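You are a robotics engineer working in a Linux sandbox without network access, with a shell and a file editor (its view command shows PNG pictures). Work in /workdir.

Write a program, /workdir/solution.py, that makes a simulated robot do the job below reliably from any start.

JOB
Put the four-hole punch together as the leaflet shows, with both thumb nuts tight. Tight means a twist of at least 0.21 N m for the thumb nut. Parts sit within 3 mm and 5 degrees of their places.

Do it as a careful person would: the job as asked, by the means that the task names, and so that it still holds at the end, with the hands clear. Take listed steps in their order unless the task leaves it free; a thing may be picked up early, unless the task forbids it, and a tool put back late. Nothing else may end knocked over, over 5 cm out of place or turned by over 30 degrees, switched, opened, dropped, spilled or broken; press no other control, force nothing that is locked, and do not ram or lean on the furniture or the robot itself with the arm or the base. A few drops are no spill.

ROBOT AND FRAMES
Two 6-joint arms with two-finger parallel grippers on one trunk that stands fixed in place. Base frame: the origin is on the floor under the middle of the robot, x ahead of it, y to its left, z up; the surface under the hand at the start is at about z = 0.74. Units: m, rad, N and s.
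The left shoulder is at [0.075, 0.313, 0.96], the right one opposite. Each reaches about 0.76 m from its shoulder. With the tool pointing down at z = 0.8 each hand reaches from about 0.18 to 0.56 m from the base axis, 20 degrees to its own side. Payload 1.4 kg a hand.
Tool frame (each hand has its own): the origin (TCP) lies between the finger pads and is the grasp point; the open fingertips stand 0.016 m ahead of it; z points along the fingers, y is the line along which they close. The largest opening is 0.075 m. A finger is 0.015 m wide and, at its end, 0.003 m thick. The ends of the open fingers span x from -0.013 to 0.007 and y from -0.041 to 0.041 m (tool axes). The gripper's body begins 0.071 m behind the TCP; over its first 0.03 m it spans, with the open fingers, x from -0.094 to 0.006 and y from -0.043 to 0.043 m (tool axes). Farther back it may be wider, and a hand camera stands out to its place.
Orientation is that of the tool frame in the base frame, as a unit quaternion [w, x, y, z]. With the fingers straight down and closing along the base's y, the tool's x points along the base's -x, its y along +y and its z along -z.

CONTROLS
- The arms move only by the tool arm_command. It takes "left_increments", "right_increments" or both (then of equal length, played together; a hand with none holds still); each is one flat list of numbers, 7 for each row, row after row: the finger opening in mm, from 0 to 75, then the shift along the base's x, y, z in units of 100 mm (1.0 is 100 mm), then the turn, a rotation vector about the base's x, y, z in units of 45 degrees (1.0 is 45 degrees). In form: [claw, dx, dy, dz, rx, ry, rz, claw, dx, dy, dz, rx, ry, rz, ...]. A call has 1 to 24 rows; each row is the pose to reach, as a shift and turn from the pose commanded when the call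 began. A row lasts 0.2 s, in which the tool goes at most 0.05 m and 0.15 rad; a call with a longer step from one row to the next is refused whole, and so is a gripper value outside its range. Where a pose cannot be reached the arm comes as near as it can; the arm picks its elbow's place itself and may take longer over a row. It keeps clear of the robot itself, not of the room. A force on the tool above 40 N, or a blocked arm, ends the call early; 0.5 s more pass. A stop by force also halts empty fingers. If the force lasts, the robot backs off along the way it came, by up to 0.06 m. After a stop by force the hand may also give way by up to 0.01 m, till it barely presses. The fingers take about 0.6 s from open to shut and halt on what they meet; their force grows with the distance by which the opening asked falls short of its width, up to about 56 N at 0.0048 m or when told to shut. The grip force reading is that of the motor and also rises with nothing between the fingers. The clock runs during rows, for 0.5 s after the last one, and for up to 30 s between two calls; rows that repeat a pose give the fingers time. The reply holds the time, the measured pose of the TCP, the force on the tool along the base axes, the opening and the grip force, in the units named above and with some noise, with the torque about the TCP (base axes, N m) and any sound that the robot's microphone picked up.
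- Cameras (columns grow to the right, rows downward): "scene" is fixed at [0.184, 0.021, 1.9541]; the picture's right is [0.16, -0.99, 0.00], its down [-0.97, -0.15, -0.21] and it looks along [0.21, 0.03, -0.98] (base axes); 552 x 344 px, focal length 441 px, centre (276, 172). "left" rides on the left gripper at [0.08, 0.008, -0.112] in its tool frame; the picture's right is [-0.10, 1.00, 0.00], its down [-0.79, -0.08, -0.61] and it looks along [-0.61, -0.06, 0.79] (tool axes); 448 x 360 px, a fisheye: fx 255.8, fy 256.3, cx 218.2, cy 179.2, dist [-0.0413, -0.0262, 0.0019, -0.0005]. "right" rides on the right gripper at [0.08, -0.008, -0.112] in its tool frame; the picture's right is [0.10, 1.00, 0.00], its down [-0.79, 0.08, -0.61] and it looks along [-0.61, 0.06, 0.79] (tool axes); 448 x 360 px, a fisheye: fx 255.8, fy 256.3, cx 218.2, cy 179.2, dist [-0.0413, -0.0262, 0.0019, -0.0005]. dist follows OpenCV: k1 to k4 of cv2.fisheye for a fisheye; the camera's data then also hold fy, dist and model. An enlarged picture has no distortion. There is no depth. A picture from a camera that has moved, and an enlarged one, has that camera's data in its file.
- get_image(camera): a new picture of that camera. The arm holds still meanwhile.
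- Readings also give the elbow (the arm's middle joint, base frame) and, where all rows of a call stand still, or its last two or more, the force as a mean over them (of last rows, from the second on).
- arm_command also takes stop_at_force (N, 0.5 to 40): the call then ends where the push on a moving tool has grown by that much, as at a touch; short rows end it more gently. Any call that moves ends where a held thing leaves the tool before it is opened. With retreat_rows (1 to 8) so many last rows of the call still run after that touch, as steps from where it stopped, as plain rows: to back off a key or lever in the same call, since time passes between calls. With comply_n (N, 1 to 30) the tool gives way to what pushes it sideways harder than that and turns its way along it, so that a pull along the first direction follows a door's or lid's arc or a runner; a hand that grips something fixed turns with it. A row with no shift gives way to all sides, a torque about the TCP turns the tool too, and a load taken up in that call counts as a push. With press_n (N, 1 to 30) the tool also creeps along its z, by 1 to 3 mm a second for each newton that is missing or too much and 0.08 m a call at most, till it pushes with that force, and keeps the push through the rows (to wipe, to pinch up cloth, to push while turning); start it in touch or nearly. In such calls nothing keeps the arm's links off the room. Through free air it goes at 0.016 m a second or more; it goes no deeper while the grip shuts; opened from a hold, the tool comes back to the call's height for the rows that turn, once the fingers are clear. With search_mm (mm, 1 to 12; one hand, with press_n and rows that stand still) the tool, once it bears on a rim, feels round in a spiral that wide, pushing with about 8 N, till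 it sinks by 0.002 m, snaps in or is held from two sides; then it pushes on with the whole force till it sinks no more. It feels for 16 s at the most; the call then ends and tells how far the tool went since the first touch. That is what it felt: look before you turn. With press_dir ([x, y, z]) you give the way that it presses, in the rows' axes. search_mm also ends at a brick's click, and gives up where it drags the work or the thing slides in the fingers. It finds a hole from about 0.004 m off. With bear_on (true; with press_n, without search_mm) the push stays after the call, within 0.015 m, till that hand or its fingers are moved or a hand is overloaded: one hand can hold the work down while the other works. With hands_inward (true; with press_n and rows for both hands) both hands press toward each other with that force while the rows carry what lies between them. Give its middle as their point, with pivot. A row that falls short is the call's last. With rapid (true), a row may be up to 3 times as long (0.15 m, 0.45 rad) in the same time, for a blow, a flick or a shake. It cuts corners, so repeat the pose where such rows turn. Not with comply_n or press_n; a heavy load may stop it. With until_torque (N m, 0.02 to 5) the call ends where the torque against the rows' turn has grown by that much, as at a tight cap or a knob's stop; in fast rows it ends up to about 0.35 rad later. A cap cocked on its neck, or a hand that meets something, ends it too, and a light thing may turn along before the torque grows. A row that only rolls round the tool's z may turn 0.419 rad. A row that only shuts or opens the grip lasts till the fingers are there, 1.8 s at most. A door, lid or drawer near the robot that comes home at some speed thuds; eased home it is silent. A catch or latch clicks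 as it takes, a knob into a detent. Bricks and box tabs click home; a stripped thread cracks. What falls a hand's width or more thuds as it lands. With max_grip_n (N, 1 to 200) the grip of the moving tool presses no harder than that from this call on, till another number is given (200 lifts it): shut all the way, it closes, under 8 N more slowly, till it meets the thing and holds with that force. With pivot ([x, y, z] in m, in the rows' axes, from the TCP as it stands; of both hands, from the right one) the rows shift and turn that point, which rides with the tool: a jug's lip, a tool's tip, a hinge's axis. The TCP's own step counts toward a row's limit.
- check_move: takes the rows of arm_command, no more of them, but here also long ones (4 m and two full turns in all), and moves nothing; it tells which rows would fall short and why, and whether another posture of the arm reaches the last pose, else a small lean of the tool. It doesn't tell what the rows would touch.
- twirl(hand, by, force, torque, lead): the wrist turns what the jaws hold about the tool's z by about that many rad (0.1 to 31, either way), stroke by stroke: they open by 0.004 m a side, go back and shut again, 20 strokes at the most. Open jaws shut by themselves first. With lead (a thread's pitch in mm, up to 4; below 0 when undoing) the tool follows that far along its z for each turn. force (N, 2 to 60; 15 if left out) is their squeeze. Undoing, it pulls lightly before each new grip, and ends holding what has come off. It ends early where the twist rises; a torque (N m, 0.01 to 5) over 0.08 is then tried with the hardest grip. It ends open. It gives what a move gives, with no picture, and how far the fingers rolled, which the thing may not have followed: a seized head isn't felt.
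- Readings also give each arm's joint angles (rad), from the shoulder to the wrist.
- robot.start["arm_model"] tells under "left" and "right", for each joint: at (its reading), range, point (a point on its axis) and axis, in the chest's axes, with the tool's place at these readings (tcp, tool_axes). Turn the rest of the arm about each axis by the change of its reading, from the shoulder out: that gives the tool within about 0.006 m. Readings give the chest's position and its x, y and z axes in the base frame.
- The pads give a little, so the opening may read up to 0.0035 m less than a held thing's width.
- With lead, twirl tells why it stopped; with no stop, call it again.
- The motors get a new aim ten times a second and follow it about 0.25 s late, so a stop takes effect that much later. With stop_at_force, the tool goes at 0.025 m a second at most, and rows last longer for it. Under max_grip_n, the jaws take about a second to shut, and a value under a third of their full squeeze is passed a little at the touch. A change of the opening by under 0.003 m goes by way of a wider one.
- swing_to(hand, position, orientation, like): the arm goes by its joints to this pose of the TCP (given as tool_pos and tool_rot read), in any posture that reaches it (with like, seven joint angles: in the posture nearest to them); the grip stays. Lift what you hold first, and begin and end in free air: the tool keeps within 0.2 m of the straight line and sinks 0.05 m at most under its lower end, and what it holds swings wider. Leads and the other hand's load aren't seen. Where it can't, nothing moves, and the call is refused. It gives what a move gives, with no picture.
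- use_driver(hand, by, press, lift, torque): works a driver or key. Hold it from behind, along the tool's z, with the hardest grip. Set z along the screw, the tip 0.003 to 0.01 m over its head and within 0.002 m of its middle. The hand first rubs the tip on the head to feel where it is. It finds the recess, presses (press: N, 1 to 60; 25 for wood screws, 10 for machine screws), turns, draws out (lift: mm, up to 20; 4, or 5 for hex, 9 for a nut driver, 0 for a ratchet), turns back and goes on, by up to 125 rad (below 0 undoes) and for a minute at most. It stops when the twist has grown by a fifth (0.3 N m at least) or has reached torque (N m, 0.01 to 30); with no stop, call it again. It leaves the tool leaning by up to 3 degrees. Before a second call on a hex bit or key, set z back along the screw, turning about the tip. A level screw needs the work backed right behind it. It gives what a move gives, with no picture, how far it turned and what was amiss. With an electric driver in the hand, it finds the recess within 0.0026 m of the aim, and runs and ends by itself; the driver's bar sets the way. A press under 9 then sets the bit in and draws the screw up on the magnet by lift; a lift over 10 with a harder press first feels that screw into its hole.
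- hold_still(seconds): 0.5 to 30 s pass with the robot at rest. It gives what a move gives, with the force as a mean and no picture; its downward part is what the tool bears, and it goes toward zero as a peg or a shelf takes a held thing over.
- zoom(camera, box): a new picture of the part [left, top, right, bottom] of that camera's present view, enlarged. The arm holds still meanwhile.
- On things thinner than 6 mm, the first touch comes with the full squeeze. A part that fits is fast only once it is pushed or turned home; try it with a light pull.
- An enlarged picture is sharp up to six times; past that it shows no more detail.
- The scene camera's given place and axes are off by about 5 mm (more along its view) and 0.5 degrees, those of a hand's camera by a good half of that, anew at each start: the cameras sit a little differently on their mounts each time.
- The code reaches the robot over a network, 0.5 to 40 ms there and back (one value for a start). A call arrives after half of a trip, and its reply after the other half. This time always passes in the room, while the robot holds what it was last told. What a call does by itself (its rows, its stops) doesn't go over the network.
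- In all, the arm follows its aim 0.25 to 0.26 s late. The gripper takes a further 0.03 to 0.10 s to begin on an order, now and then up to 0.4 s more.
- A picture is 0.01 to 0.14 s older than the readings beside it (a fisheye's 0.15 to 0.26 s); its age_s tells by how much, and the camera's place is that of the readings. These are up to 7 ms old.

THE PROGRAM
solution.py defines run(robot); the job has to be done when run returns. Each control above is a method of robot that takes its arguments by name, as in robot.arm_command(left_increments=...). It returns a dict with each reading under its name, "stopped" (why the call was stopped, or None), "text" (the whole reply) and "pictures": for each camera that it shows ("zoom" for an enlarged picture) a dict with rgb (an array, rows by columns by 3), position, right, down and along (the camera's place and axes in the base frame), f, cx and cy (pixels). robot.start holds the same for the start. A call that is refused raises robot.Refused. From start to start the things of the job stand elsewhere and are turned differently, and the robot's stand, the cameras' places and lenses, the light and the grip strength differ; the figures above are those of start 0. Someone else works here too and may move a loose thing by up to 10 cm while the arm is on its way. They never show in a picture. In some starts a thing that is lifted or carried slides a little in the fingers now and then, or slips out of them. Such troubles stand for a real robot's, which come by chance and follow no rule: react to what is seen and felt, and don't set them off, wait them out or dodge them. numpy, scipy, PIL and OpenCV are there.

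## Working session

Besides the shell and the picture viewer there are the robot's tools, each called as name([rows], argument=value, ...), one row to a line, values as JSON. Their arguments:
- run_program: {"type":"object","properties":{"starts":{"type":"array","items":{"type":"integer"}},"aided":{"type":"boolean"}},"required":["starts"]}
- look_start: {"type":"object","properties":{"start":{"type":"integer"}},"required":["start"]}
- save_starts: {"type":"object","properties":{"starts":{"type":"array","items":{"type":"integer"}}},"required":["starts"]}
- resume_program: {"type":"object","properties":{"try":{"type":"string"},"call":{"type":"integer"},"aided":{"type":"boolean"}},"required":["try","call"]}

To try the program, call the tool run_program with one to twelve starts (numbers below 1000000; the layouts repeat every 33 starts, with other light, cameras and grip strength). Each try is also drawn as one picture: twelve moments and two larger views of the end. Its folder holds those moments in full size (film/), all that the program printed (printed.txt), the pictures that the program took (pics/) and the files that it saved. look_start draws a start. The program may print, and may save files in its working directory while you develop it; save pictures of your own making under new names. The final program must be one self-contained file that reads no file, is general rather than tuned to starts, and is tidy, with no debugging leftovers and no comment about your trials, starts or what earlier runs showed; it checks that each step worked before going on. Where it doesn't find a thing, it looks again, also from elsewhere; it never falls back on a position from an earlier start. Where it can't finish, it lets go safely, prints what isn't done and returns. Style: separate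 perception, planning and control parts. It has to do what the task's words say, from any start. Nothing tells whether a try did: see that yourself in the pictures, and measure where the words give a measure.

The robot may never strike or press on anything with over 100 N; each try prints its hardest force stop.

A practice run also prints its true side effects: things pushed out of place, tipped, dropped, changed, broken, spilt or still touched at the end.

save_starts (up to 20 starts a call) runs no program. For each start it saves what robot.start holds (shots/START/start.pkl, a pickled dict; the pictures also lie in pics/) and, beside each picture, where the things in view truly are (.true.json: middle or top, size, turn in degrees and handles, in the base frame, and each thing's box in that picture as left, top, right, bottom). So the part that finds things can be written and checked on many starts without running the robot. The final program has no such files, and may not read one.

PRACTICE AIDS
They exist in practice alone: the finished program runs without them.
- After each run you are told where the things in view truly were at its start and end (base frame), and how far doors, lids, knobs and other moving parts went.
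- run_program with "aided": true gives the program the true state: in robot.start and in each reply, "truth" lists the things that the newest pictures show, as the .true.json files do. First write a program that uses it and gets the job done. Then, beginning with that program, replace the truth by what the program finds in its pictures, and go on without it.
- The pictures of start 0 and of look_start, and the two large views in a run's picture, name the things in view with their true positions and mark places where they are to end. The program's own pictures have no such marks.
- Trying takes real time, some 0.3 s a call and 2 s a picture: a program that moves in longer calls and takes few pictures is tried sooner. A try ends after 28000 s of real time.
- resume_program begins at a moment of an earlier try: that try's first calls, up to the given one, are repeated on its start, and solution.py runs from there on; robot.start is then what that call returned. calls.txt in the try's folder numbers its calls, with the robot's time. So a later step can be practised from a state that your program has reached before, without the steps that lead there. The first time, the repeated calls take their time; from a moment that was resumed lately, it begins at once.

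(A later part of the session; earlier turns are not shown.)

```bash
cd /workdir && cat src/c_vision.py src/d_calib.py
```

```text
from b_shapes import *  #DBG


# =============================================================================
# Perception: pictures, colours and edges
# =============================================================================

def paint_hull(image, pixels, value):
    cv2.fillConvexPoly(image, cv2.convexHull(np.round(pixels * 8).astype(np.int32)), value, shift=3)


class View:
    """An enlarged picture with its camera's pose, the table's colour in it and a mask of the hand."""

    DIRECTIONS = 8

    def __init__(self, picture, camera, table=None, hand=()):
        self.rgb = np.asarray(picture["rgb"])
        self.focal = float(picture["f"])
        self.centre = np.array([picture["cx"], picture["cy"]]) - 0.5
        self.camera = camera
        self.table = table
        self.masked = self.silhouette(hand, 2 + 0.006 * self.focal)
        self._edge_maps = {}

    def crop(self, points, margin):
        """The part of the view within a margin, in metres, around some points."""
        pixels, size = self.project(points), np.array(self.rgb.shape[1::-1])
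        spare = margin / self.pixel_size(np.mean(points, 0)) + 8
        low = np.clip(pixels.min(0) - spare, 0, size - 32).astype(int)
        high = np.clip(pixels.max(0) + spare, low + 32, size).astype(int)
        window = np.s_[low[1]:high[1], low[0]:high[0]]
        cx, cy = self.centre - low + 0.5
        part = View(dict(rgb=self.rgb[window], f=self.focal, cx=cx, cy=cy), self.camera, self.table)
        part.masked = self.masked[window]
        if self.table is not None:
            part.materials = self.materials[window]
        return part

    def nudged(self, pixels):
        """The view with all that it projects moved by so many pixels."""
        view = copy.copy(self)
        view.centre = self.centre + pixels
        return view

    @property
    def eye(self):
        return self.camera[:3, 3]

    def local(self, points):
        return (np.asarray(points) - self.eye) @ self.camera[:3, :3]

    def project(self, points):
        local = self.local(points)
        return self.centre + self.focal * local[..., :2] / np.maximum(local[..., 2:], 5 * MM)

    def rays(self, pixels):
        slopes = (np.asarray(pixels, float) - self.centre) / self.focal
        return unit(np.concatenate([slopes, np.ones_like(slopes[..., :1])], -1) @ self.camera[:3, :3].T)

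    def ground(self, pixels, height):
        """Where the pixels' rays meet the level plane at that height."""
        rays = self.rays(pixels)
        return self.eye + rays * ((height - self.eye[2]) / np.minimum(rays[..., 2:], -1e-3))

    def pixel_size(self, point):
        return max(self.local(point)[2], 0.02) / self.focal

    def takes_in(self, thing):
        """Whether some of a thing may lie in the picture."""
        pixels = self.project(thing.bounds)
        return (pixels.min(0) < self.rgb.shape[1::-1]).all() and (pixels.max(0) > 0).all()

    def silhouette(self, pieces, margin=0):
        """A mask of convex pieces, grown by the margin in pixels."""
        mask = np.zeros(self.rgb.shape[:2], np.uint8)
        for corners in pieces:
            if self.local(corners)[:, 2].max() > 5 * MM:
                paint_hull(mask, self.project(corners), 1)
        size = 2 * int(round(margin)) + 1
        return cv2.dilate(mask, np.ones((size, size), np.uint8)) > 0

    def shows(self, pixels):
        """Which pixels lie inside the picture and not on the hand."""
        height, width = self.rgb.shape[:2]
        inside = (pixels > 2).all(-1) & (pixels < [width - 3, height - 3]).all(-1)
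        return inside & ~self.at(self.masked, pixels)

    def at(self, image, pixels):
        """The values of a picture-sized array at the nearest pixels."""
        columns = np.clip(pixels[..., 0] + 0.5, 0, image.shape[1] - 1).astype(int)
        rows = np.clip(pixels[..., 1] + 0.5, 0, image.shape[0] - 1).astype(int)
        return image[rows, columns]

    @cached_property
    def materials(self):
        """The material at each pixel, judged by its colour against the table's."""
        tone = np.log((cv2.GaussianBlur(self.rgb, (0, 0), 0.8).astype(np.float32) + 6) / np.float32(self.table + 6))
        tone = cv2.transform(tone, np.float32([[1, 0, -1], [1, -1, 0], [1 / 3, 1 / 3, 1 / 3]]))
        samples = tone[::6, ::6].reshape(-1, 3)
        bare = (np.abs(samples) < [0.15, 0.1, 0.6]).all(1)
        if bare.mean() > 0.2:
            tone -= np.median(samples[bare], 0)
        warm, red, light = cv2.split(tone)
        materials = np.full(warm.shape, BARE, np.uint8)
        materials[(warm < -0.1) | (light > 0.45)] = STEEL
        materials[(light < -0.8) & (warm < 0.12)] = BLACK
        materials[(warm < -0.38) & (red < -0.15) & (light < -0.25)] = BLUE
        materials[(warm > 0.25) & (red > 0.11)] = WOOD
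        materials[(warm > 0.22) & (red < 0.33 * warm)] = YELLOW
        materials[(red > 0.45) & (red > 0.7 * warm)] = RED
        materials[self.masked] = HIDDEN
        return materials

    def unexplained(self, things):
        """The materials, with those that known things account for hidden."""
        materials = self.materials.copy()
        for thing in things:
            if thing.kind.materials == (WOOD,) or not self.takes_in(thing):
                continue
            margin = min(2.5 * MM / self.pixel_size(thing.middle), 10) + 1
            covered = self.silhouette(thing.pieces, margin)
            own = np.isin(np.arange(8), thing.kind.materials + (BARE,))
            materials[covered] = np.where(own, HIDDEN, np.arange(8))[materials[covered]]
        return materials

    @cached_property
    def smooth(self):
        return cv2.GaussianBlur(np.sqrt(self.rgb.astype(np.float32) / 255), (0, 0), 0.8)

    @cached_property
    def _gradient(self):
        """The strength of the edge at each pixel, and twice its direction as a unit vector."""
        gx = cv2.Sobel(self.smooth, cv2.CV_32F, 1, 0, scale=1 / 8)
        gy = cv2.Sobel(self.smooth, cv2.CV_32F, 0, 1, scale=1 / 8)
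        add = np.ones((1, 3), np.float32)
        cosine, sine = cv2.transform(gx * gx - gy * gy, add), cv2.transform(2 * gx * gy, add)
        square = cv2.magnitude(cosine, sine) + 1e-12
        return np.sqrt(square), cosine / square, sine / square

    @cached_property
    def faint(self):
        """The strength of an edge that just stands out from the grain."""
        return max(0.008, 2.5 * float(np.median(self._gradient[0][::4, ::4])))

    def edge_maps(self, scale):
        """For each direction, a map (shrunk by the scale) of how near such an edge lies."""
        if scale not in self._edge_maps:
            strength, cosine, sine = self._gradient
            clear = strength ** 2 / (strength ** 2 + (2 * self.faint) ** 2)
            maps = []
            for angle in np.arange(self.DIRECTIONS) * 2 * np.pi / self.DIRECTIONS:
                agree = np.maximum(cosine * float(np.cos(angle)) + sine * float(np.sin(angle)), 0)
                pooled = cv2.dilate(clear * agree ** 3, np.ones((scale, scale), np.uint8),
                                    anchor=(0, 0))[::scale, ::scale]
                maps.append(cv2.GaussianBlur(pooled, (3, 3), 0.7))
            self._edge_maps[scale] = np.array(maps)
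        return self._edge_maps[scale]

    def nearest_edges(self, pixels, normals, reach):
        """The offset along each normal to the most likely edge, and that edge's strength."""
        steps = np.arange(-np.ceil(reach) - 2, np.ceil(reach) + 3)
        lines = (pixels[:, None] + normals[:, None] * steps[:, None]).astype(np.float32)
        profile = cv2.remap(self.smooth, lines[..., 0], lines[..., 1], cv2.INTER_LINEAR,
                            borderMode=cv2.BORDER_REPLICATE)
        slope = np.sqrt(np.square(profile[:, 2:] - profile[:, :-2]).sum(2)) / 2
        before, here, after = slope[:, :-2], slope[:, 1:-1], slope[:, 2:]
        merit = np.sqrt(here) * np.exp(-0.5 * (steps[2:-2] / reach) ** 2) * (here >= before) * (here >= after)
        index = np.arange(len(pixels)), merit.argmax(1)
        before, here, after = before[index], here[index], after[index]
        offsets = steps[2:-2][index[1]] + 0.5 * (before - after) / np.minimum(before - 2 * here + after, -1e-9)
        _, cosine, sine = self._gradient
        found = pixels + normals * offsets[:, None]
        agree = (self.at(cosine, found) * (normals[:, 0] ** 2 - normals[:, 1] ** 2)
                 + self.at(sine, found) * 2 * normals[:, 0] * normals[:, 1])
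        return offsets, here * (merit[index] > 0) * (agree > 0.5)


@dataclass
class Trace:
    """The points of a shape's edges that one view can show."""

    view: View
    points: np.ndarray
    pixels: np.ndarray
    normals: np.ndarray
    lengths: np.ndarray

    @classmethod
    def of(cls, view, shape, place, others=()):
        points, steps = shape.edges(carry(inverse(place), view.eye))
        points, steps = carry(place, points), steps @ place[:3, :3].T
        keep = view.shows(view.project(points)) & (view.local(points)[:, 2] > 0.02)
        points, steps = points[keep], steps[keep]
        for other in others:
            if len(points) and view.takes_in(other):
                keep = ~other.hides(points, view.eye)
                points, steps = points[keep], steps[keep]
        along = view.project(points + steps / 2) - view.project(points - steps / 2)
        return cls(view, points, view.project(points), unit(along)[:, ::-1] * [-1, 1],
                   np.linalg.norm(along, axis=1))

    def thinned(self, most):
        step = 1 + len(self.points) // most
        return Trace(self.view, self.points[::step], self.pixels[::step], self.normals[::step],
                     self.lengths[::step] * step)

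    def support(self, pixels, tolerance):
        """The length of edge that the picture bears out, for each of many places of the points."""
        scale = int(np.clip(np.ceil(tolerance / self.view.pixel_size(self.points.mean(0))), 2, 12))
        maps = self.view.edge_maps(scale)
        angles = np.arctan2(self.normals[:, 1], self.normals[:, 0])
        bins = np.round(angles / np.pi * len(maps)).astype(int) % len(maps)
        cells = np.clip((pixels + 0.5) / scale, 0, np.array(maps.shape[:0:-1]) - 1).astype(int)
        return maps[bins, cells[..., 1], cells[..., 0]] @ self.lengths

    def gradient(self):
        """How far each point moves along its normal, in pixels, for a shift in space."""
        local = self.view.local(self.points)
        slope = (self.normals * local[:, :2]).sum(1) / local[:, 2]
        return (np.c_[self.normals, -slope] * self.view.focal / local[:, 2:]) @ self.view.camera[:3, :3].T


@dataclass
class Fit:
    """A pose found from edges, how well they fix it, and the share of them that was there."""

    place: np.ndarray
    information: np.ndarray
    share: float
    length: float


def edge_scores(views, shape, place, twists, step, others=()):
    """How well the pictures' edges agree with the shape at each of many nearby poses."""
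    total, weight = np.zeros(len(twists)), 1e-9
    moves = twisted(place, twists) @ inverse(place)
    for view in views:
        trace = Trace.of(view, shape, place, others).thinned(250)
        if len(trace.points):
            points = trace.points @ moves[:, :3, :3].transpose(0, 2, 1) + moves[:, None, :3, 3]
            total += trace.support(view.project(points), step)
            weight += trace.lengths.sum()
    return total / weight


def refine(views, shape, place, spread, reach, others=(), expected=None):
    """Fit a shape's pose to the edges that lie within reach of it.

    The spread holds the standard deviations, in turn and shift, of the pose around the expected one.
    """
    expected = place if expected is None else expected
    prior = np.diag(1 / np.asarray(spread, float) ** 2)
    fit = Fit(place, np.zeros((6, 6)), 0.0, 0.0)
    for part in (1, 0.6, 0.35, 0.2, 0):
        rows = []
        for view in views:
            trace = Trace.of(view, shape, fit.place, others)
            if len(trace.points):
                size = view.pixel_size(trace.points.mean(0))
                span = max(2.0, 0.3 * MM / size, part * reach / size)
                offsets, strengths = view.nearest_edges(trace.pixels, trace.normals, span)
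                gradient = trace.gradient()
                trust = np.clip(strengths / view.faint - 0.7, 0, 2) / 2
                rows.append(np.c_[np.cross(trace.points - fit.place[:3, 3], gradient), gradient, offsets,
                                  trust, trace.lengths, np.full(len(trust), span), np.full(len(trust), size)])
        if not rows:
            break
        rows = np.vstack(rows)
        jacobian, (offsets, trust, lengths, spans, sizes) = rows[:, :6], rows[:, 6:].T
        worth = trust * lengths / np.maximum(8, 3 * MM / sizes) / np.maximum(1, 0.15 * MM / sizes) ** 2
        pull = prior @ twist_between(fit.place, expected)
        twist = np.zeros(6)
        for softness in (1.0, 0.5, 0.3, 0.25, 0.25):
            errors = offsets - jacobian @ twist
            weights = worth / (1 + (errors / np.maximum(0.7, softness * spans)) ** 2)
            information = jacobian.T @ (jacobian * weights[:, None])
            twist = np.linalg.solve(information + prior, jacobian.T @ (weights * offsets) + pull)
        found = (trust > 0.15) & (np.abs(errors) < np.maximum(1.2, 0.35 * MM / sizes))
        fit = Fit(twisted(fit.place, twist), information, lengths @ found / lengths.sum(), lengths @ sizes)
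    return fit


def locate(views, shape, place, spread, reach, others=(), swing=0.0, level=True):
    """Find a shape that lies within reach of a pose, turned about z by no more than the swing."""
    while reach > 2.5 * MM:
        step = reach / 5
        shifts = np.arange(-5, 6) * step
        count = int(np.ceil(swing * 0.12 / step))
        twists = grid([0], [0], np.linspace(-swing, swing, 2 * count + 1), shifts, shifts, [0] if level else shifts)
        scores = edge_scores(views, shape, place, twists, step, others)
        scores *= 1 - 0.03 * np.sum(twists[:, 3:] ** 2, 1) / reach ** 2
        place = twisted(place, twists[scores.argmax()])
        reach, swing = 1.1 * step, swing / max(count, 1)
    return refine(views, shape, place, spread, max(reach, 2 * MM), others)


def table_colour(views):
    """The colour of the table: the commonest light one over its middle."""
    spots = grid(np.linspace(0.28, 0.66, 40), np.linspace(-0.55, 0.55, 100), [TABLE])
    colours = []
    for view in views:
        pixels = view.project(spots)
        colours.append(view.at(view.rgb, pixels[view.shows(pixels)]).astype(float))
    colours = np.vstack(colours)
    brightness = colours.sum(1)
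    return np.median(colours[brightness >= np.percentile(brightness, 50)], 0)
from c_vision import *  #DBG


# =============================================================================
# Perception: where the hands truly are
# =============================================================================

class ArmModel:
    """Maps the tool pose that an arm reads to the true one, and back.

    The errors are six joint offsets, the sag of the three pitch joints with reach,
    a shift of the whole arm, and a small twist of the tool.  The mount is the pose
    of the hand's camera in the tool frame, and table the table's colour in its pictures.
    """

    USUAL = np.r_[[0] * 6, 0.024, 0.012, 0.012, [0] * 9]
    SPREAD = np.r_[0.008, 0.012, 0.012, 0.07, 0.035, 0.045, [0.012] * 3, [0.03] * 3, [0.006] * 3, [0.0015] * 3]

    def __init__(self, kinematics, mount):
        self.kinematics = kinematics
        self.mount = mount
        self.errors = self.USUAL.copy()
        self.table = None

    def miss_in_middle(self, errors):
        """How far off the position reads in the middle of the arm's range, where it is nearly true."""
        middle = pose(FINGERS_DOWN, [0.42, 0.6 * self.kinematics.shoulder[1], 0.85])
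        return self.from_posture(self.kinematics.backward(middle), errors)[..., :3, 3] - middle[:3, 3]

    def _offsets(self, posture, errors):
        pitch = posture[..., 1:4].sum(-1) + self.kinematics.bend
        wrist = 0.15 * np.sin(pitch)
        elbow = wrist + self.kinematics.fore * np.sin(posture[..., 1] + posture[..., 2])
        shoulder = elbow + self.kinematics.upper * np.sin(posture[..., 1])
        levers = np.stack([0 * wrist, shoulder - 0.45, elbow - 0.3, wrist - 0.04, 0 * wrist, 0 * wrist], -1)
        return errors[..., :6] + levers * errors[..., 5:11]

    @staticmethod
    def _tool_twist(errors):
        return pose(turn(errors[..., 12:15]), errors[..., 15:18])

    def from_posture(self, posture, errors=None):
        errors = self.errors if errors is None else errors
        tool = self.kinematics.forward(posture + self._offsets(posture, errors))
        return shift(errors[..., 9:12]) @ tool @ self._tool_twist(errors)

    def true(self, read):
        return self.from_posture(self.kinematics.backward(read))

    def posture(self, true):
        """The posture to command for a true tool pose."""
        bent = self.kinematics.backward(shift(-self.errors[9:12]) @ true @ inverse(self._tool_twist(self.errors)))
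        posture = bent - self._offsets(bent - self.errors[:6], self.errors)
        posture[..., 2] = np.where(bent[..., 2] > 0, posture[..., 2], -1.0)
        return posture

    def read(self, true):
        return self.kinematics.forward(self.posture(true))


@dataclass
class Shot:
    """Enlarged pictures taken by a hand's camera in one posture."""

    model: ArmModel
    posture: np.ndarray
    opening: float
    pictures: list

    @property
    def tool(self):
        return self.model.from_posture(self.posture)

    @cached_property
    def _views(self):
        hand = Gripper.finger_pieces(self.opening) + Gripper.BODY.pieces[:1]
        return [View(picture, self.model.mount, hand=hand) for picture in self.pictures]

    def views(self):
        """The pictures, placed by the arm's model as it now stands."""
        for view in self._views:
            view.camera, view.table = self.tool @ self.model.mount, self.model.table
        return self._views


def views_of(shots):
    return [view for shot in shots for view in shot.views()]


def fit_mount(shot):
    """Correct the camera's mount by where it sees the fingers; False if they were not seen."""
    views = [View(picture, shot.model.mount) for picture in shot.pictures]
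    fit = locate(views, Gripper.finger_outline(shot.opening), pose(), [0.004] * 6, 11 * MM, level=False)
    log('mount', twist_between(pose(), fit.place) * 1e3, '%.2f' % fit.share)  #DBG
    if fit.share > 0.6:
        shot.model.mount = inverse(fit.place) @ shot.model.mount
    return fit.share > 0.6


@dataclass
class Sighting:
    """The pose of a bar in a hand's camera, with the weights of its six errors."""

    model: ArmModel
    posture: np.ndarray
    thing: Thing
    seen: np.ndarray
    weights: np.ndarray

    @classmethod
    def of(cls, model, posture, thing, camera, fit):
        lever = np.cross(np.eye(3), fit.place[:3, 3] - camera[:3, 3])
        spread = np.block([[np.eye(3), np.zeros((3, 3))], [lever.T, np.eye(3)]]) * np.repeat([0.003, 0.0008], 3)
        information = np.linalg.solve(np.eye(6) + fit.information @ spread @ spread.T, fit.information)
        values, vectors = np.linalg.eigh((information + information.T) / 2)
        weights = (vectors * np.sqrt(np.maximum(values, 0))).T @ np.kron(np.eye(2), camera[:3, :3])
        return cls(model, posture, thing, inverse(camera) @ fit.place, weights)


def calibrate(models, sightings):
    """Adjust the arms' errors and the bars' places until they agree with all sightings.

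    Returns how far off each sighting remains, in standard deviations.
    """
    things = list({id(s.thing): s.thing for s in sightings}.values())
    size = len(ArmModel.SPREAD)
    scale = np.r_[np.tile(ArmModel.SPREAD, len(models)), np.tile([0.2, 0.2, 1.0], len(things))]
    values = np.r_[np.concatenate([model.errors for model in models]),
                   np.concatenate([[*thing.place[:2, 3], yaw_of(thing.place)] for thing in things])]
    centre = np.r_[np.tile(ArmModel.USUAL, len(models)), values[size * len(models):]]
    which = np.array([[thing is s.thing for thing in things].index(True) for s in sightings])
    postures, seen, weights = (np.array([getattr(s, key) for s in sightings])
                               for key in ("posture", "seen", "weights"))

    def misfits(batch):
        cameras = np.zeros((len(batch), len(sightings), 4, 4))
        priors = [(batch - centre) / scale]
        for index, model in enumerate(models):
            errors = batch[:, index * size:(index + 1) * size]
            own = np.array([s.model is model for s in sightings])
            if own.any():
                cameras[:, own] = model.from_posture(postures[own], errors[:, None]) @ model.mount
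            priors.append(model.miss_in_middle(errors) / (7 * MM))
        places = batch[:, size * len(models):].reshape(len(batch), -1, 3)[:, which]
        twists = twist_between(seen, inverse(cameras) @ on_table(*np.moveaxis(places, -1, 0)))
        return (weights @ twists[..., None])[..., 0], np.hstack(priors)

    nudges = 1e-5 * np.vstack([np.zeros(len(scale)), np.diag(scale)])
    for tolerance in (100, 10, 4, 3):
        errors, priors = misfits(values + nudges)
        off = np.linalg.norm(errors[0], axis=1)
        rows = np.hstack([(errors / np.hypot(1, off / tolerance)[:, None]).reshape(len(nudges), -1), priors])
        jacobian = (rows[1:] - rows[0]).T / 1e-5
        values = values - scale * np.linalg.solve(jacobian.T @ jacobian, jacobian.T @ rows[0])
    for index, model in enumerate(models):
        model.errors = values[index * size:(index + 1) * size]
    for thing, place in zip(things, values[size * len(models):].reshape(-1, 3)):
        thing.place = on_table(*place)
    return off
```

```bash
cd /workdir && cat src/e_scene.py
```

```text
from d_calib import *  #DBG


# =============================================================================
# Perception: finding the things on the table
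# =============================================================================

# The spread of a pose that is known to lie flat at its height.
LEVEL = np.array([1e-4, 1e-4, 0.05, 0.01, 0.01, 1e-5])


class Chart:
    """A grid over the table, seen from above: rows run along x, columns along y."""

    CORNER, SIZE = np.array([0.10, -0.80]), np.array([0.76, 1.60])

    def __init__(self, cell):
        self.cell = cell
        self.shape = tuple(np.round(self.SIZE / cell).astype(int))

    def point(self, index):
        """The x and y of a cell given by its flat index."""
        return self.CORNER + np.stack(np.unravel_index(index, self.shape), -1) * self.cell

    def pixels(self, points):
        return ((np.asarray(points)[..., :2] - self.CORNER) / self.cell)[..., ::-1]

    def disc(self, radius):
        steps = np.arange(-int(radius / self.cell), int(radius / self.cell) + 1) * self.cell
        return (np.hypot(*np.meshgrid(steps, steps)) <= radius).astype(np.uint8)

    def votes(self, sheets, height):
        """How many pictures show each material in each cell of the level plane at that height."""
        plane = np.array([[0, self.cell, self.CORNER[0]], [self.cell, 0, self.CORNER[1]],
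                          [0, 0, TABLE + height], [0, 0, 1]])
        one_vote = np.eye(8, dtype=np.uint8).view(np.uint64)[:, 0]
        total = np.zeros(self.shape, np.uint64)
        for sheet in sheets:
            warp = sheet.lens @ inverse(sheet.shot.tool @ sheet.shot.model.mount)[:3] @ plane
            total += one_vote[cv2.warpPerspective(sheet.materials, warp, self.shape[::-1],
                                                  flags=cv2.WARP_INVERSE_MAP | cv2.INTER_NEAREST)]
        return total.view(np.uint8).reshape(self.shape + (8,)).astype(np.float32)

    def shares(self, sheets, height, doubt=0.01):
        """The share of the pictures that show each material, less where there are few."""
        votes = self.votes(sheets, height)
        return votes / (votes[..., BARE:].sum(2, keepdims=True) + doubt)

    def match(self, share, box, yaws):
        """The level pose at which a rectangle is best filled by a share, and best stands out."""
        steps = np.arange(-0.21, 0.2101, self.cell)
        best = (-np.inf, None)
        near_robot = int((0.2 - self.CORNER[0]) / self.cell)
        for yaw in yaws:
            local = grid(steps, steps) @ about(2, yaw)[:2, :2]
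            outside = (np.abs(local - box[:2].mean(1)) - np.diff(box[:2])[:, 0] / 2).max(1)
            inner, rim = outside < 0, (outside >= 0) & (outside < 14 * MM)
            kernel = np.float32(inner / inner.sum() - 0.7 * rim / rim.sum()).reshape(len(steps), -1)
            response = cv2.filter2D(share, -1, kernel, borderType=cv2.BORDER_REPLICATE)
            response[:near_robot] = 0
            if response.max() > best[0]:
                best = (response.max(), on_table(*self.point(response.argmax()), yaw))
        return best


@dataclass
class Sheet:
    """The materials in one picture, less those that known things account for."""

    shot: Shot
    lens: np.ndarray
    materials: np.ndarray


def sheets_of(shots, known=()):
    return [Sheet(shot, np.array([[view.focal, 0, view.centre[0]], [0, view.focal, view.centre[1]], [0, 0, 1]]),
                  view.unexplained(known)) for shot in shots for view in shot.views()]


def align_wrist(model, shots):
    """Find the wrist's offsets roughly: those at which the pictures agree best on the coloured things."""
    chart, sheets = Chart(7 * MM), sheets_of(shots)

    def agreement(offsets):
        model.errors = model.USUAL.copy()
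        model.errors[3:6] = offsets
        model.errors[9:12] -= model.miss_in_middle(model.errors)
        votes = chart.votes(sheets, 12 * MM)
        coloured = votes[..., BLUE:STEEL]
        return (coloured * (coloured - 1)).sum() / (1 + ((votes[..., BARE:].sum(2) - 1) * coloured.sum(2)).sum())

    best = np.zeros(3)
    for joint, step, count in ((0, 0.03, 7), (1, 0.02, 5), (2, 0.02, 5), (0, 0.012, 3), (1, 0.01, 2), (2, 0.01, 2)):
        best = max(best + np.outer(np.arange(-count, count + 1) * step, np.eye(3)[joint]), key=agreement)
    agreement(best)


def spot_large(shots, kind, known):
    """A rough place for a bar or a rack by its colour; None if there is no such patch."""
    chart, box = Chart(6 * MM), kind.shape.boxes[0]
    share = chart.shares(sheets_of(shots, known), 0.7 * box[2, 1], 0.3)[..., kind.materials[0]]
    for thing in known:
        if thing.kind.materials[0] == kind.materials[0]:
            share = np.ascontiguousarray(share)
            paint_hull(share, chart.pixels(thing.pieces[0]), 0)
    score, place = chart.match(np.ascontiguousarray(share), box, np.radians(np.arange(-90, 90, 3)))
    log('spot', kind.name, '%.2f' % score, place[:2, 3] * 1e3, '%.0f' % np.degrees(yaw_of(place)))  #DBG
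    return Thing(kind, place) if score > 0.3 else None


def end_for_end(thing):
    """The pose of a bar turned round within its own outline."""
    middle = shift(thing.shape.middle)
    return thing.place @ middle @ pose(about(2, np.pi)) @ inverse(middle)


def sight(shots, things, reach, swing=0.0):
    """Find bars and racks by their edges in each shot that shows enough of them."""
    sightings = []
    for shot in shots:
        for thing in things:
            views = [view.crop(thing.bounds, reach + 0.2 * swing) for view in shot.views() if view.takes_in(thing)]
            others = [other for other in things if other is not thing]
            if sum(Trace.of(view, thing.shape, thing.place, others).lengths.sum() for view in views) > 350:
                fit = locate(views, thing.shape, thing.place, [0.02] * 3 + [reach] * 3, reach, others, swing)
                if fit.share > 0.45:
                    sightings.append(Sighting.of(shot.model, shot.posture, thing, views[0].camera, fit))
    return sightings


def best_reading(shots, choices, others=()):
    """Of several things that fill one outline, the one whose holes the pictures show."""
    scores = np.zeros(len(choices))
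    nudges = grid([0], [0], [0], *[[-1.5 * MM, 0, 1.5 * MM]] * 2, [0])
    for view in views_of(shots):
        view = view.crop(choices[0].bounds, 5 * MM)
        for index, thing in enumerate(choices):
            holes = Shape(rims=thing.shape.rims / MM)
            length = Trace.of(view, holes, thing.place, others).lengths.sum()
            if length > 20:
                scores[index] += length * (edge_scores([view], holes, thing.place, nudges, MM, others).max() - 0.3)
    log('reading', [t.kind.name for t in choices], scores)  #DBG
    return choices[scores.argmax()]


def right_way_round(shots, thing, kinds, others):
    ways = [Thing(kind, place) for kind in kinds for place in (thing.place, end_for_end(thing))]
    return best_reading(shots, ways, others)


def find_bars(models, shots, known):
    """Find the four bars, and calibrate the arms by them."""
    bars = []
    for kind in (BASE, BED, HANDLE, GUIDE):
        bars += filter(None, [spot_large(shots, kind, known + bars)])
    calibrate(models, sight(shots, bars, 18 * MM, 0.04))
    for bar in bars:
        if not bar.kind.reversible:
            bar.place = right_way_round(shots, bar, [bar.kind], [other for other in bars if other is not bar]).place
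    calibrate(models, sight(shots, bars, 5 * MM))
    return bars


def find_racks(shots, known):
    racks = []
    while len(racks) < 2 and (rack := spot_large(shots, DIE_RACK, known + racks)):
        views = best_views(shots, rack.middle, 0.15, 6)
        rack.place = refine(views, Shape([PLATE]), rack.place, LEVEL, 6 * MM, known).place
        racks.append(right_way_round(shots, rack, (DIE_RACK, PIN_RACK), known))
    return racks


def find_leaflet(shots, known):
    """Find the leaflet by the red bars in its lowest row of pictures, then by its lines."""
    chart = Chart(6 * MM)
    share = np.ascontiguousarray(chart.shares(sheets_of(shots, known), 47 * MM, 0.5)[..., RED])
    score, place = chart.match(share, np.array([[16, 38], [-177, 85]]) * MM, np.radians(np.arange(-30, 31, 3)))
    views = best_views(shots, carry(place, [0.04, 0, 0.07]), 0.35, 5, known)
    fit = locate(views, LEAFLET.shape, place @ LEAFLET_LEAN, LEVEL, 70 * MM, known, 0.15)
    log('leaflet %.2f %.2f' % (score, fit.share), place[:2, 3] * 1e3, fit.place[:2, 3] * 1e3, '%.0f' % np.degrees(yaw_of(fit.place)))  #DBG
    return Thing(LEAFLET, fit.place) if fit.share > 0.35 else None


def bare_table(shots):
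    """A mask, on the finest chart, of where the table top is."""
    chart = Chart(8 * MM)
    bare = np.uint8(chart.shares(sheets_of(shots), 0, 0.5)[..., BARE] > 0.6)
    _, labels, sizes, _ = cv2.connectedComponentsWithStats(cv2.morphologyEx(bare, cv2.MORPH_OPEN, chart.disc(16 * MM)))
    top = np.zeros(Chart(2 * MM).shape, np.uint8)
    paint_hull(top, 4 * np.argwhere(labels == 1 + sizes[1:, cv2.CC_STAT_AREA].argmax())[:, ::-1], 1)
    return top > 0


def best_views(shots, point, radius, count, others=()):
    """The views that show a point in the most detail, cropped to a radius around it."""
    around = point + grid(*[[-8 * MM, 8 * MM]] * 2, [0])
    ranked = []
    for view in views_of(shots):
        if view.local(point)[2] > 0.05 and view.shows(view.project(around)).all():
            hidden = np.zeros(len(around), bool)
            for other in others:
                if np.linalg.norm(other.middle - point) < 0.25:
                    hidden |= other.hides(around, view.eye)
            size = np.linalg.norm(point - view.eye) / view.focal
            ranked.append((size * (1 + 2 * hidden.mean()), len(ranked), view))
    return [view.crop([point], radius) for _, _, view in sorted(ranked)[:count]]


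# -- small parts ----------------------------------------------------------------

# How much each material at a pixel speaks for a piece of a small part; bright steel mirrors what is near.
LOOKS_MIRROR = np.array([0, 0, 0, -0.1, -0.1, -0.05, 0.6, 0])
LOOKS_STEEL = np.array([0, -0.1, 0, -0.5, -0.5, -0.3, 1, 0.1])
LOOKS_BLACK = np.array([0, -0.8, 0.4, -1, -1, -1, 0.4, 1])
LOOKS_BRASS = np.array([0, -1, -1, 1, -1, -0.3, -0.7, -0.3])
LOOKS_WIRE = np.array([0, -0.3, -0.5, 1, -0.5, 0, -0.3, 0])
LOOKS = {DIE: (LOOKS_MIRROR, LOOKS_STEEL), COLLAR: (LOOKS_BLACK,), NUT: (LOOKS_BRASS, LOOKS_BRASS),
         SPRING: (LOOKS_WIRE,), PIN: (LOOKS_MIRROR, LOOKS_BLACK)}
CLEAR_EVIDENCE = {DIE: 220, COLLAR: 450, NUT: 700, SPRING: 250, PIN: 200}


def tipped_axes(kind):
    """Directions in which the axis of a small part can point when it leans or lies."""
    tilts = {PIN: (30, 45, 58, 70, 82, 110), DIE: (22, 90, 110), NUT: (20, 125)}.get(kind, (22, 90))
    axes = []
    for tilt in np.radians(tilts):
        count = round((36 if kind is PIN else 14) * np.sin(tilt))
        axes += [about(2, yaw) @ about(1, tilt) @ UP for yaw in np.arange(count) * 2 * np.pi / count]
    return axes


@dataclass
class Guess:
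    """A small part that may be there, the evidence for it, and by how many pixels each view disagrees."""

    thing: Thing
    evidence: float
    colour: float
    edges: float
    nudges: list

    @property
    def plausible(self):
        return self.evidence > 85 and self.edges > (0.17 if self.thing.kind is SPRING else 0.3)

    @property
    def clear(self):
        return self.evidence > CLEAR_EVIDENCE[self.thing.kind] and self.edges > 0.5


class Inspection:
    """Weighs what a few views show at one spot against the known kinds of small part."""

    STEP = 1.2 * MM
    OFFSETS = grid(*[np.arange(-8, 9)] * 2)

    def __init__(self, views, others):
        self.views = views
        self.others = [other for other in others if any(view.takes_in(other) for view in views)]
        self.materials = [view.unexplained(self.others) for view in views]

    def maps(self, view, materials, thing):
        """For each offset across a view: the area of fitting colour and the length of fitting edge.

        Beside each stands the most that it could be; all are in millimetres.
        """
        size = view.pixel_size(thing.middle)
        step, pieces = self.STEP / size, thing.pieces
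        corner = view.project(thing.middle) - 32 * step
        canvas = np.zeros((65, 65), np.uint8)
        for index in np.argsort([-np.linalg.norm(piece.mean(0) - view.eye) for piece in pieces]):
            paint_hull(canvas, (view.project(pieces[index]) - corner) / step, int(index) + 1)
        rows, columns = np.nonzero(cv2.erode(canvas, np.ones((2, 2), np.uint8)))
        looks = np.array(LOOKS[thing.kind])[canvas[rows, columns] - 1] * (self.STEP / MM) ** 2
        moves = self.OFFSETS[:, None] * step
        pixels = np.float32(corner + (np.c_[columns, rows] - 0.5) * step) + np.float32(moves)
        seen = cv2.remap(materials, pixels, None, cv2.INTER_NEAREST, borderValue=HIDDEN)
        trace = Trace.of(view, thing.shape, thing.place, self.others).thinned(120)
        edges = trace.support(trace.pixels + moves, self.STEP) if len(trace.points) else 0 * moves[:, 0, 0]
        return np.stack(np.broadcast_arrays(looks[np.arange(len(rows)), seen].sum(1), looks.max(1).sum(),
                                            edges * size / MM, trace.lengths.sum() * size / MM), -1)

    def weigh(self, thing, shifts):
        """The best of some shifts for a thing; each view may be off by a little."""
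        weight = 1.0 if thing.kind is SPRING else 4.0
        lowest = thing.corners[:, 2].min() + shifts[:, 2] - TABLE
        total = -1500 * np.maximum(lowest, 0) - 50000 * np.maximum(-lowest - 1.5 * MM, 0)
        choices = []
        for view, materials in zip(self.views, self.materials):
            maps = self.maps(view, materials, thing)
            step = self.STEP / view.pixel_size(thing.middle)
            moves = (view.project(thing.middle + shifts) - view.project(thing.middle)) / step
            nudges = self.OFFSETS - moves[:, None]
            scores = maps @ [1, 0, weight, -0.33 * weight] - 12 * np.square(nudges).sum(2)
            total += scores.max(1) / len(self.views)
            choices.append((maps[scores.argmax(1)], nudges[np.arange(len(shifts)), scores.argmax(1)] * step))
        best = total.argmax()
        colour, area, edges, length = sum(maps[best] for maps, _ in choices) + 1e-9
        return Guess(Thing(thing.kind, shift(shifts[best]) @ thing.place), total[best], colour / area, edges / length,
                     [nudges[best] for _, nudges in choices])

    def polish(self, guess, tilt):
        """Fit a guess to the edges; the tilt is how freely its axis may turn."""
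        thing = guess.thing
        views = [view.nudged(nudge) for view, nudge in zip(self.views, guess.nudges)]
        fit = refine(views, thing.shape, thing.place, [tilt] * 3 + [0.002, 0.002, 0.001], 1.5 * MM, self.others)
        return self.weigh(Thing(thing.kind, fit.place), np.zeros((1, 3)))

    def with_axis(self, kind, axis, point):
        """The best guess for a part that rests with its bulk near a point; None if that is too high or low."""
        bottom, top = kind.shape.cylinders[-1, 2:4]
        place = pose(rotation_onto(UP, axis), point) @ shift([0, 0, -(bottom + top) / 2])
        clear = carry(place, kind.shape.corners)[:, 2].min() - TABLE
        if abs(axis[2]) > 0.99 or -10 * MM < clear < 15 * MM:
            steps = np.arange(-3, 4) * 2 * MM
            return self.weigh(Thing(kind, raised(place, -clear)), grid(steps, steps, np.arange(3) * 2.5 * MM))

    def propped(self, thing):
        """Whether a part that leans has something to lean on."""
        if abs(thing.place[2, 2]) < 0.35:
            return True
        return any(other.contains(thing.corners, 4 * MM).any() for other in self.others)

    def identify(self, point, kinds):
        """The most likely small part near a point; None if nothing fits."""
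        standing = [self.with_axis(kind, axis, point) for kind in kinds
                    for axis in ([UP] if kind.reversible else [UP, -UP])]
        guesses = [self.polish(guess, 0.01) for guess in standing if guess]
        best = max(guesses, key=lambda guess: guess.evidence, default=None)
        if best and best.edges > 0.15 and best.evidence > -20 and not best.clear:
            tipped = [self.with_axis(kind, axis, point) for kind in kinds for axis in tipped_axes(kind)]
            for guess in sorted(filter(None, tipped), key=lambda guess: -guess.evidence)[:4]:
                guess = self.polish(self.polish(guess, 0.15), 0.15)
                guess.evidence -= 15 if self.propped(guess.thing) else 150
                guesses.append(guess)
        self.ranking = sorted(guesses, key=lambda guess: -guess.evidence)  #DBG
        best = max(guesses, key=lambda guess: guess.evidence, default=None)
        return best if best and best.plausible else None


def blobs(shots, known):
    """Points where the pictures agree on a small patch that nothing known accounts for.

    Each comes with its clearness and the kinds of part that have its colour, the clearest first.
    """
    chart, sheets, found = Chart(3 * MM), sheets_of(shots, known), []
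    heights = np.array([6, 12, 17, 23, 31, 43, 50]) * MM
    palettes = ((STEEL, (DIE, COLLAR)), (BLACK, (COLLAR, PIN, DIE)), (YELLOW, (NUT, SPRING)))
    core, ring = chart.disc(6.5 * MM), chart.disc(27 * MM) - np.pad(chart.disc(18 * MM), 3)
    kernel = np.float32(np.pad(core, 7) / core.sum() - 1.6 * ring / ring.sum())
    layers = [chart.shares(sheets, height, 1.0) for height in heights]
    for material, kinds in palettes:
        stack = np.array([cv2.filter2D(layer[..., material], -1, kernel) for layer in layers])
        response = stack.max(0)
        for index in np.flatnonzero((response > 0.2) & (response == cv2.dilate(response, chart.disc(12 * MM)))):
            height = heights[stack.reshape(len(heights), -1)[:, index].argmax()]
            found.append((response.flat[index], np.r_[chart.point(index), TABLE + height], kinds))
    return sorted(found, key=lambda blob: -blob[0])


def find_small_parts(shots, known, wanted):
    """The small parts that the shots show besides the known things; wanted counts them by kind."""
    parts, wanted, misses = [], dict(wanted), 0
    for clearness, point, kinds in blobs(shots, known):
        kinds = [kind for kind in kinds if wanted.get(kind)]
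        if not kinds or any(part.contains(point[None], 5 * MM)[0] for part in parts) or any(
                thing.contains(point[None], 0)[0] for thing in known):
            continue
        views = best_views(shots, point, 55 * MM, 4, known + parts)
        inspection = Inspection(views, known + parts)
        guess = inspection.identify(point, kinds) if len(views) > 1 else None
        if len(views) > 1: log('blob %.2f' % clearness, (point - TABLE * UP) * 1e3, len(views), 'OK' if guess else '--', ' | '.join('%s t%.0f %.0f c%.2f e%.2f' % (g.thing.kind.name, np.degrees(g.thing.tilt), g.evidence, g.colour, g.edges) for g in inspection.ranking[:3]))  #DBG
        if guess:
            parts.append(guess.thing)
            wanted[guess.thing.kind] -= 1
        misses += guess is None
        if misses > 40:
            break
    return parts
```

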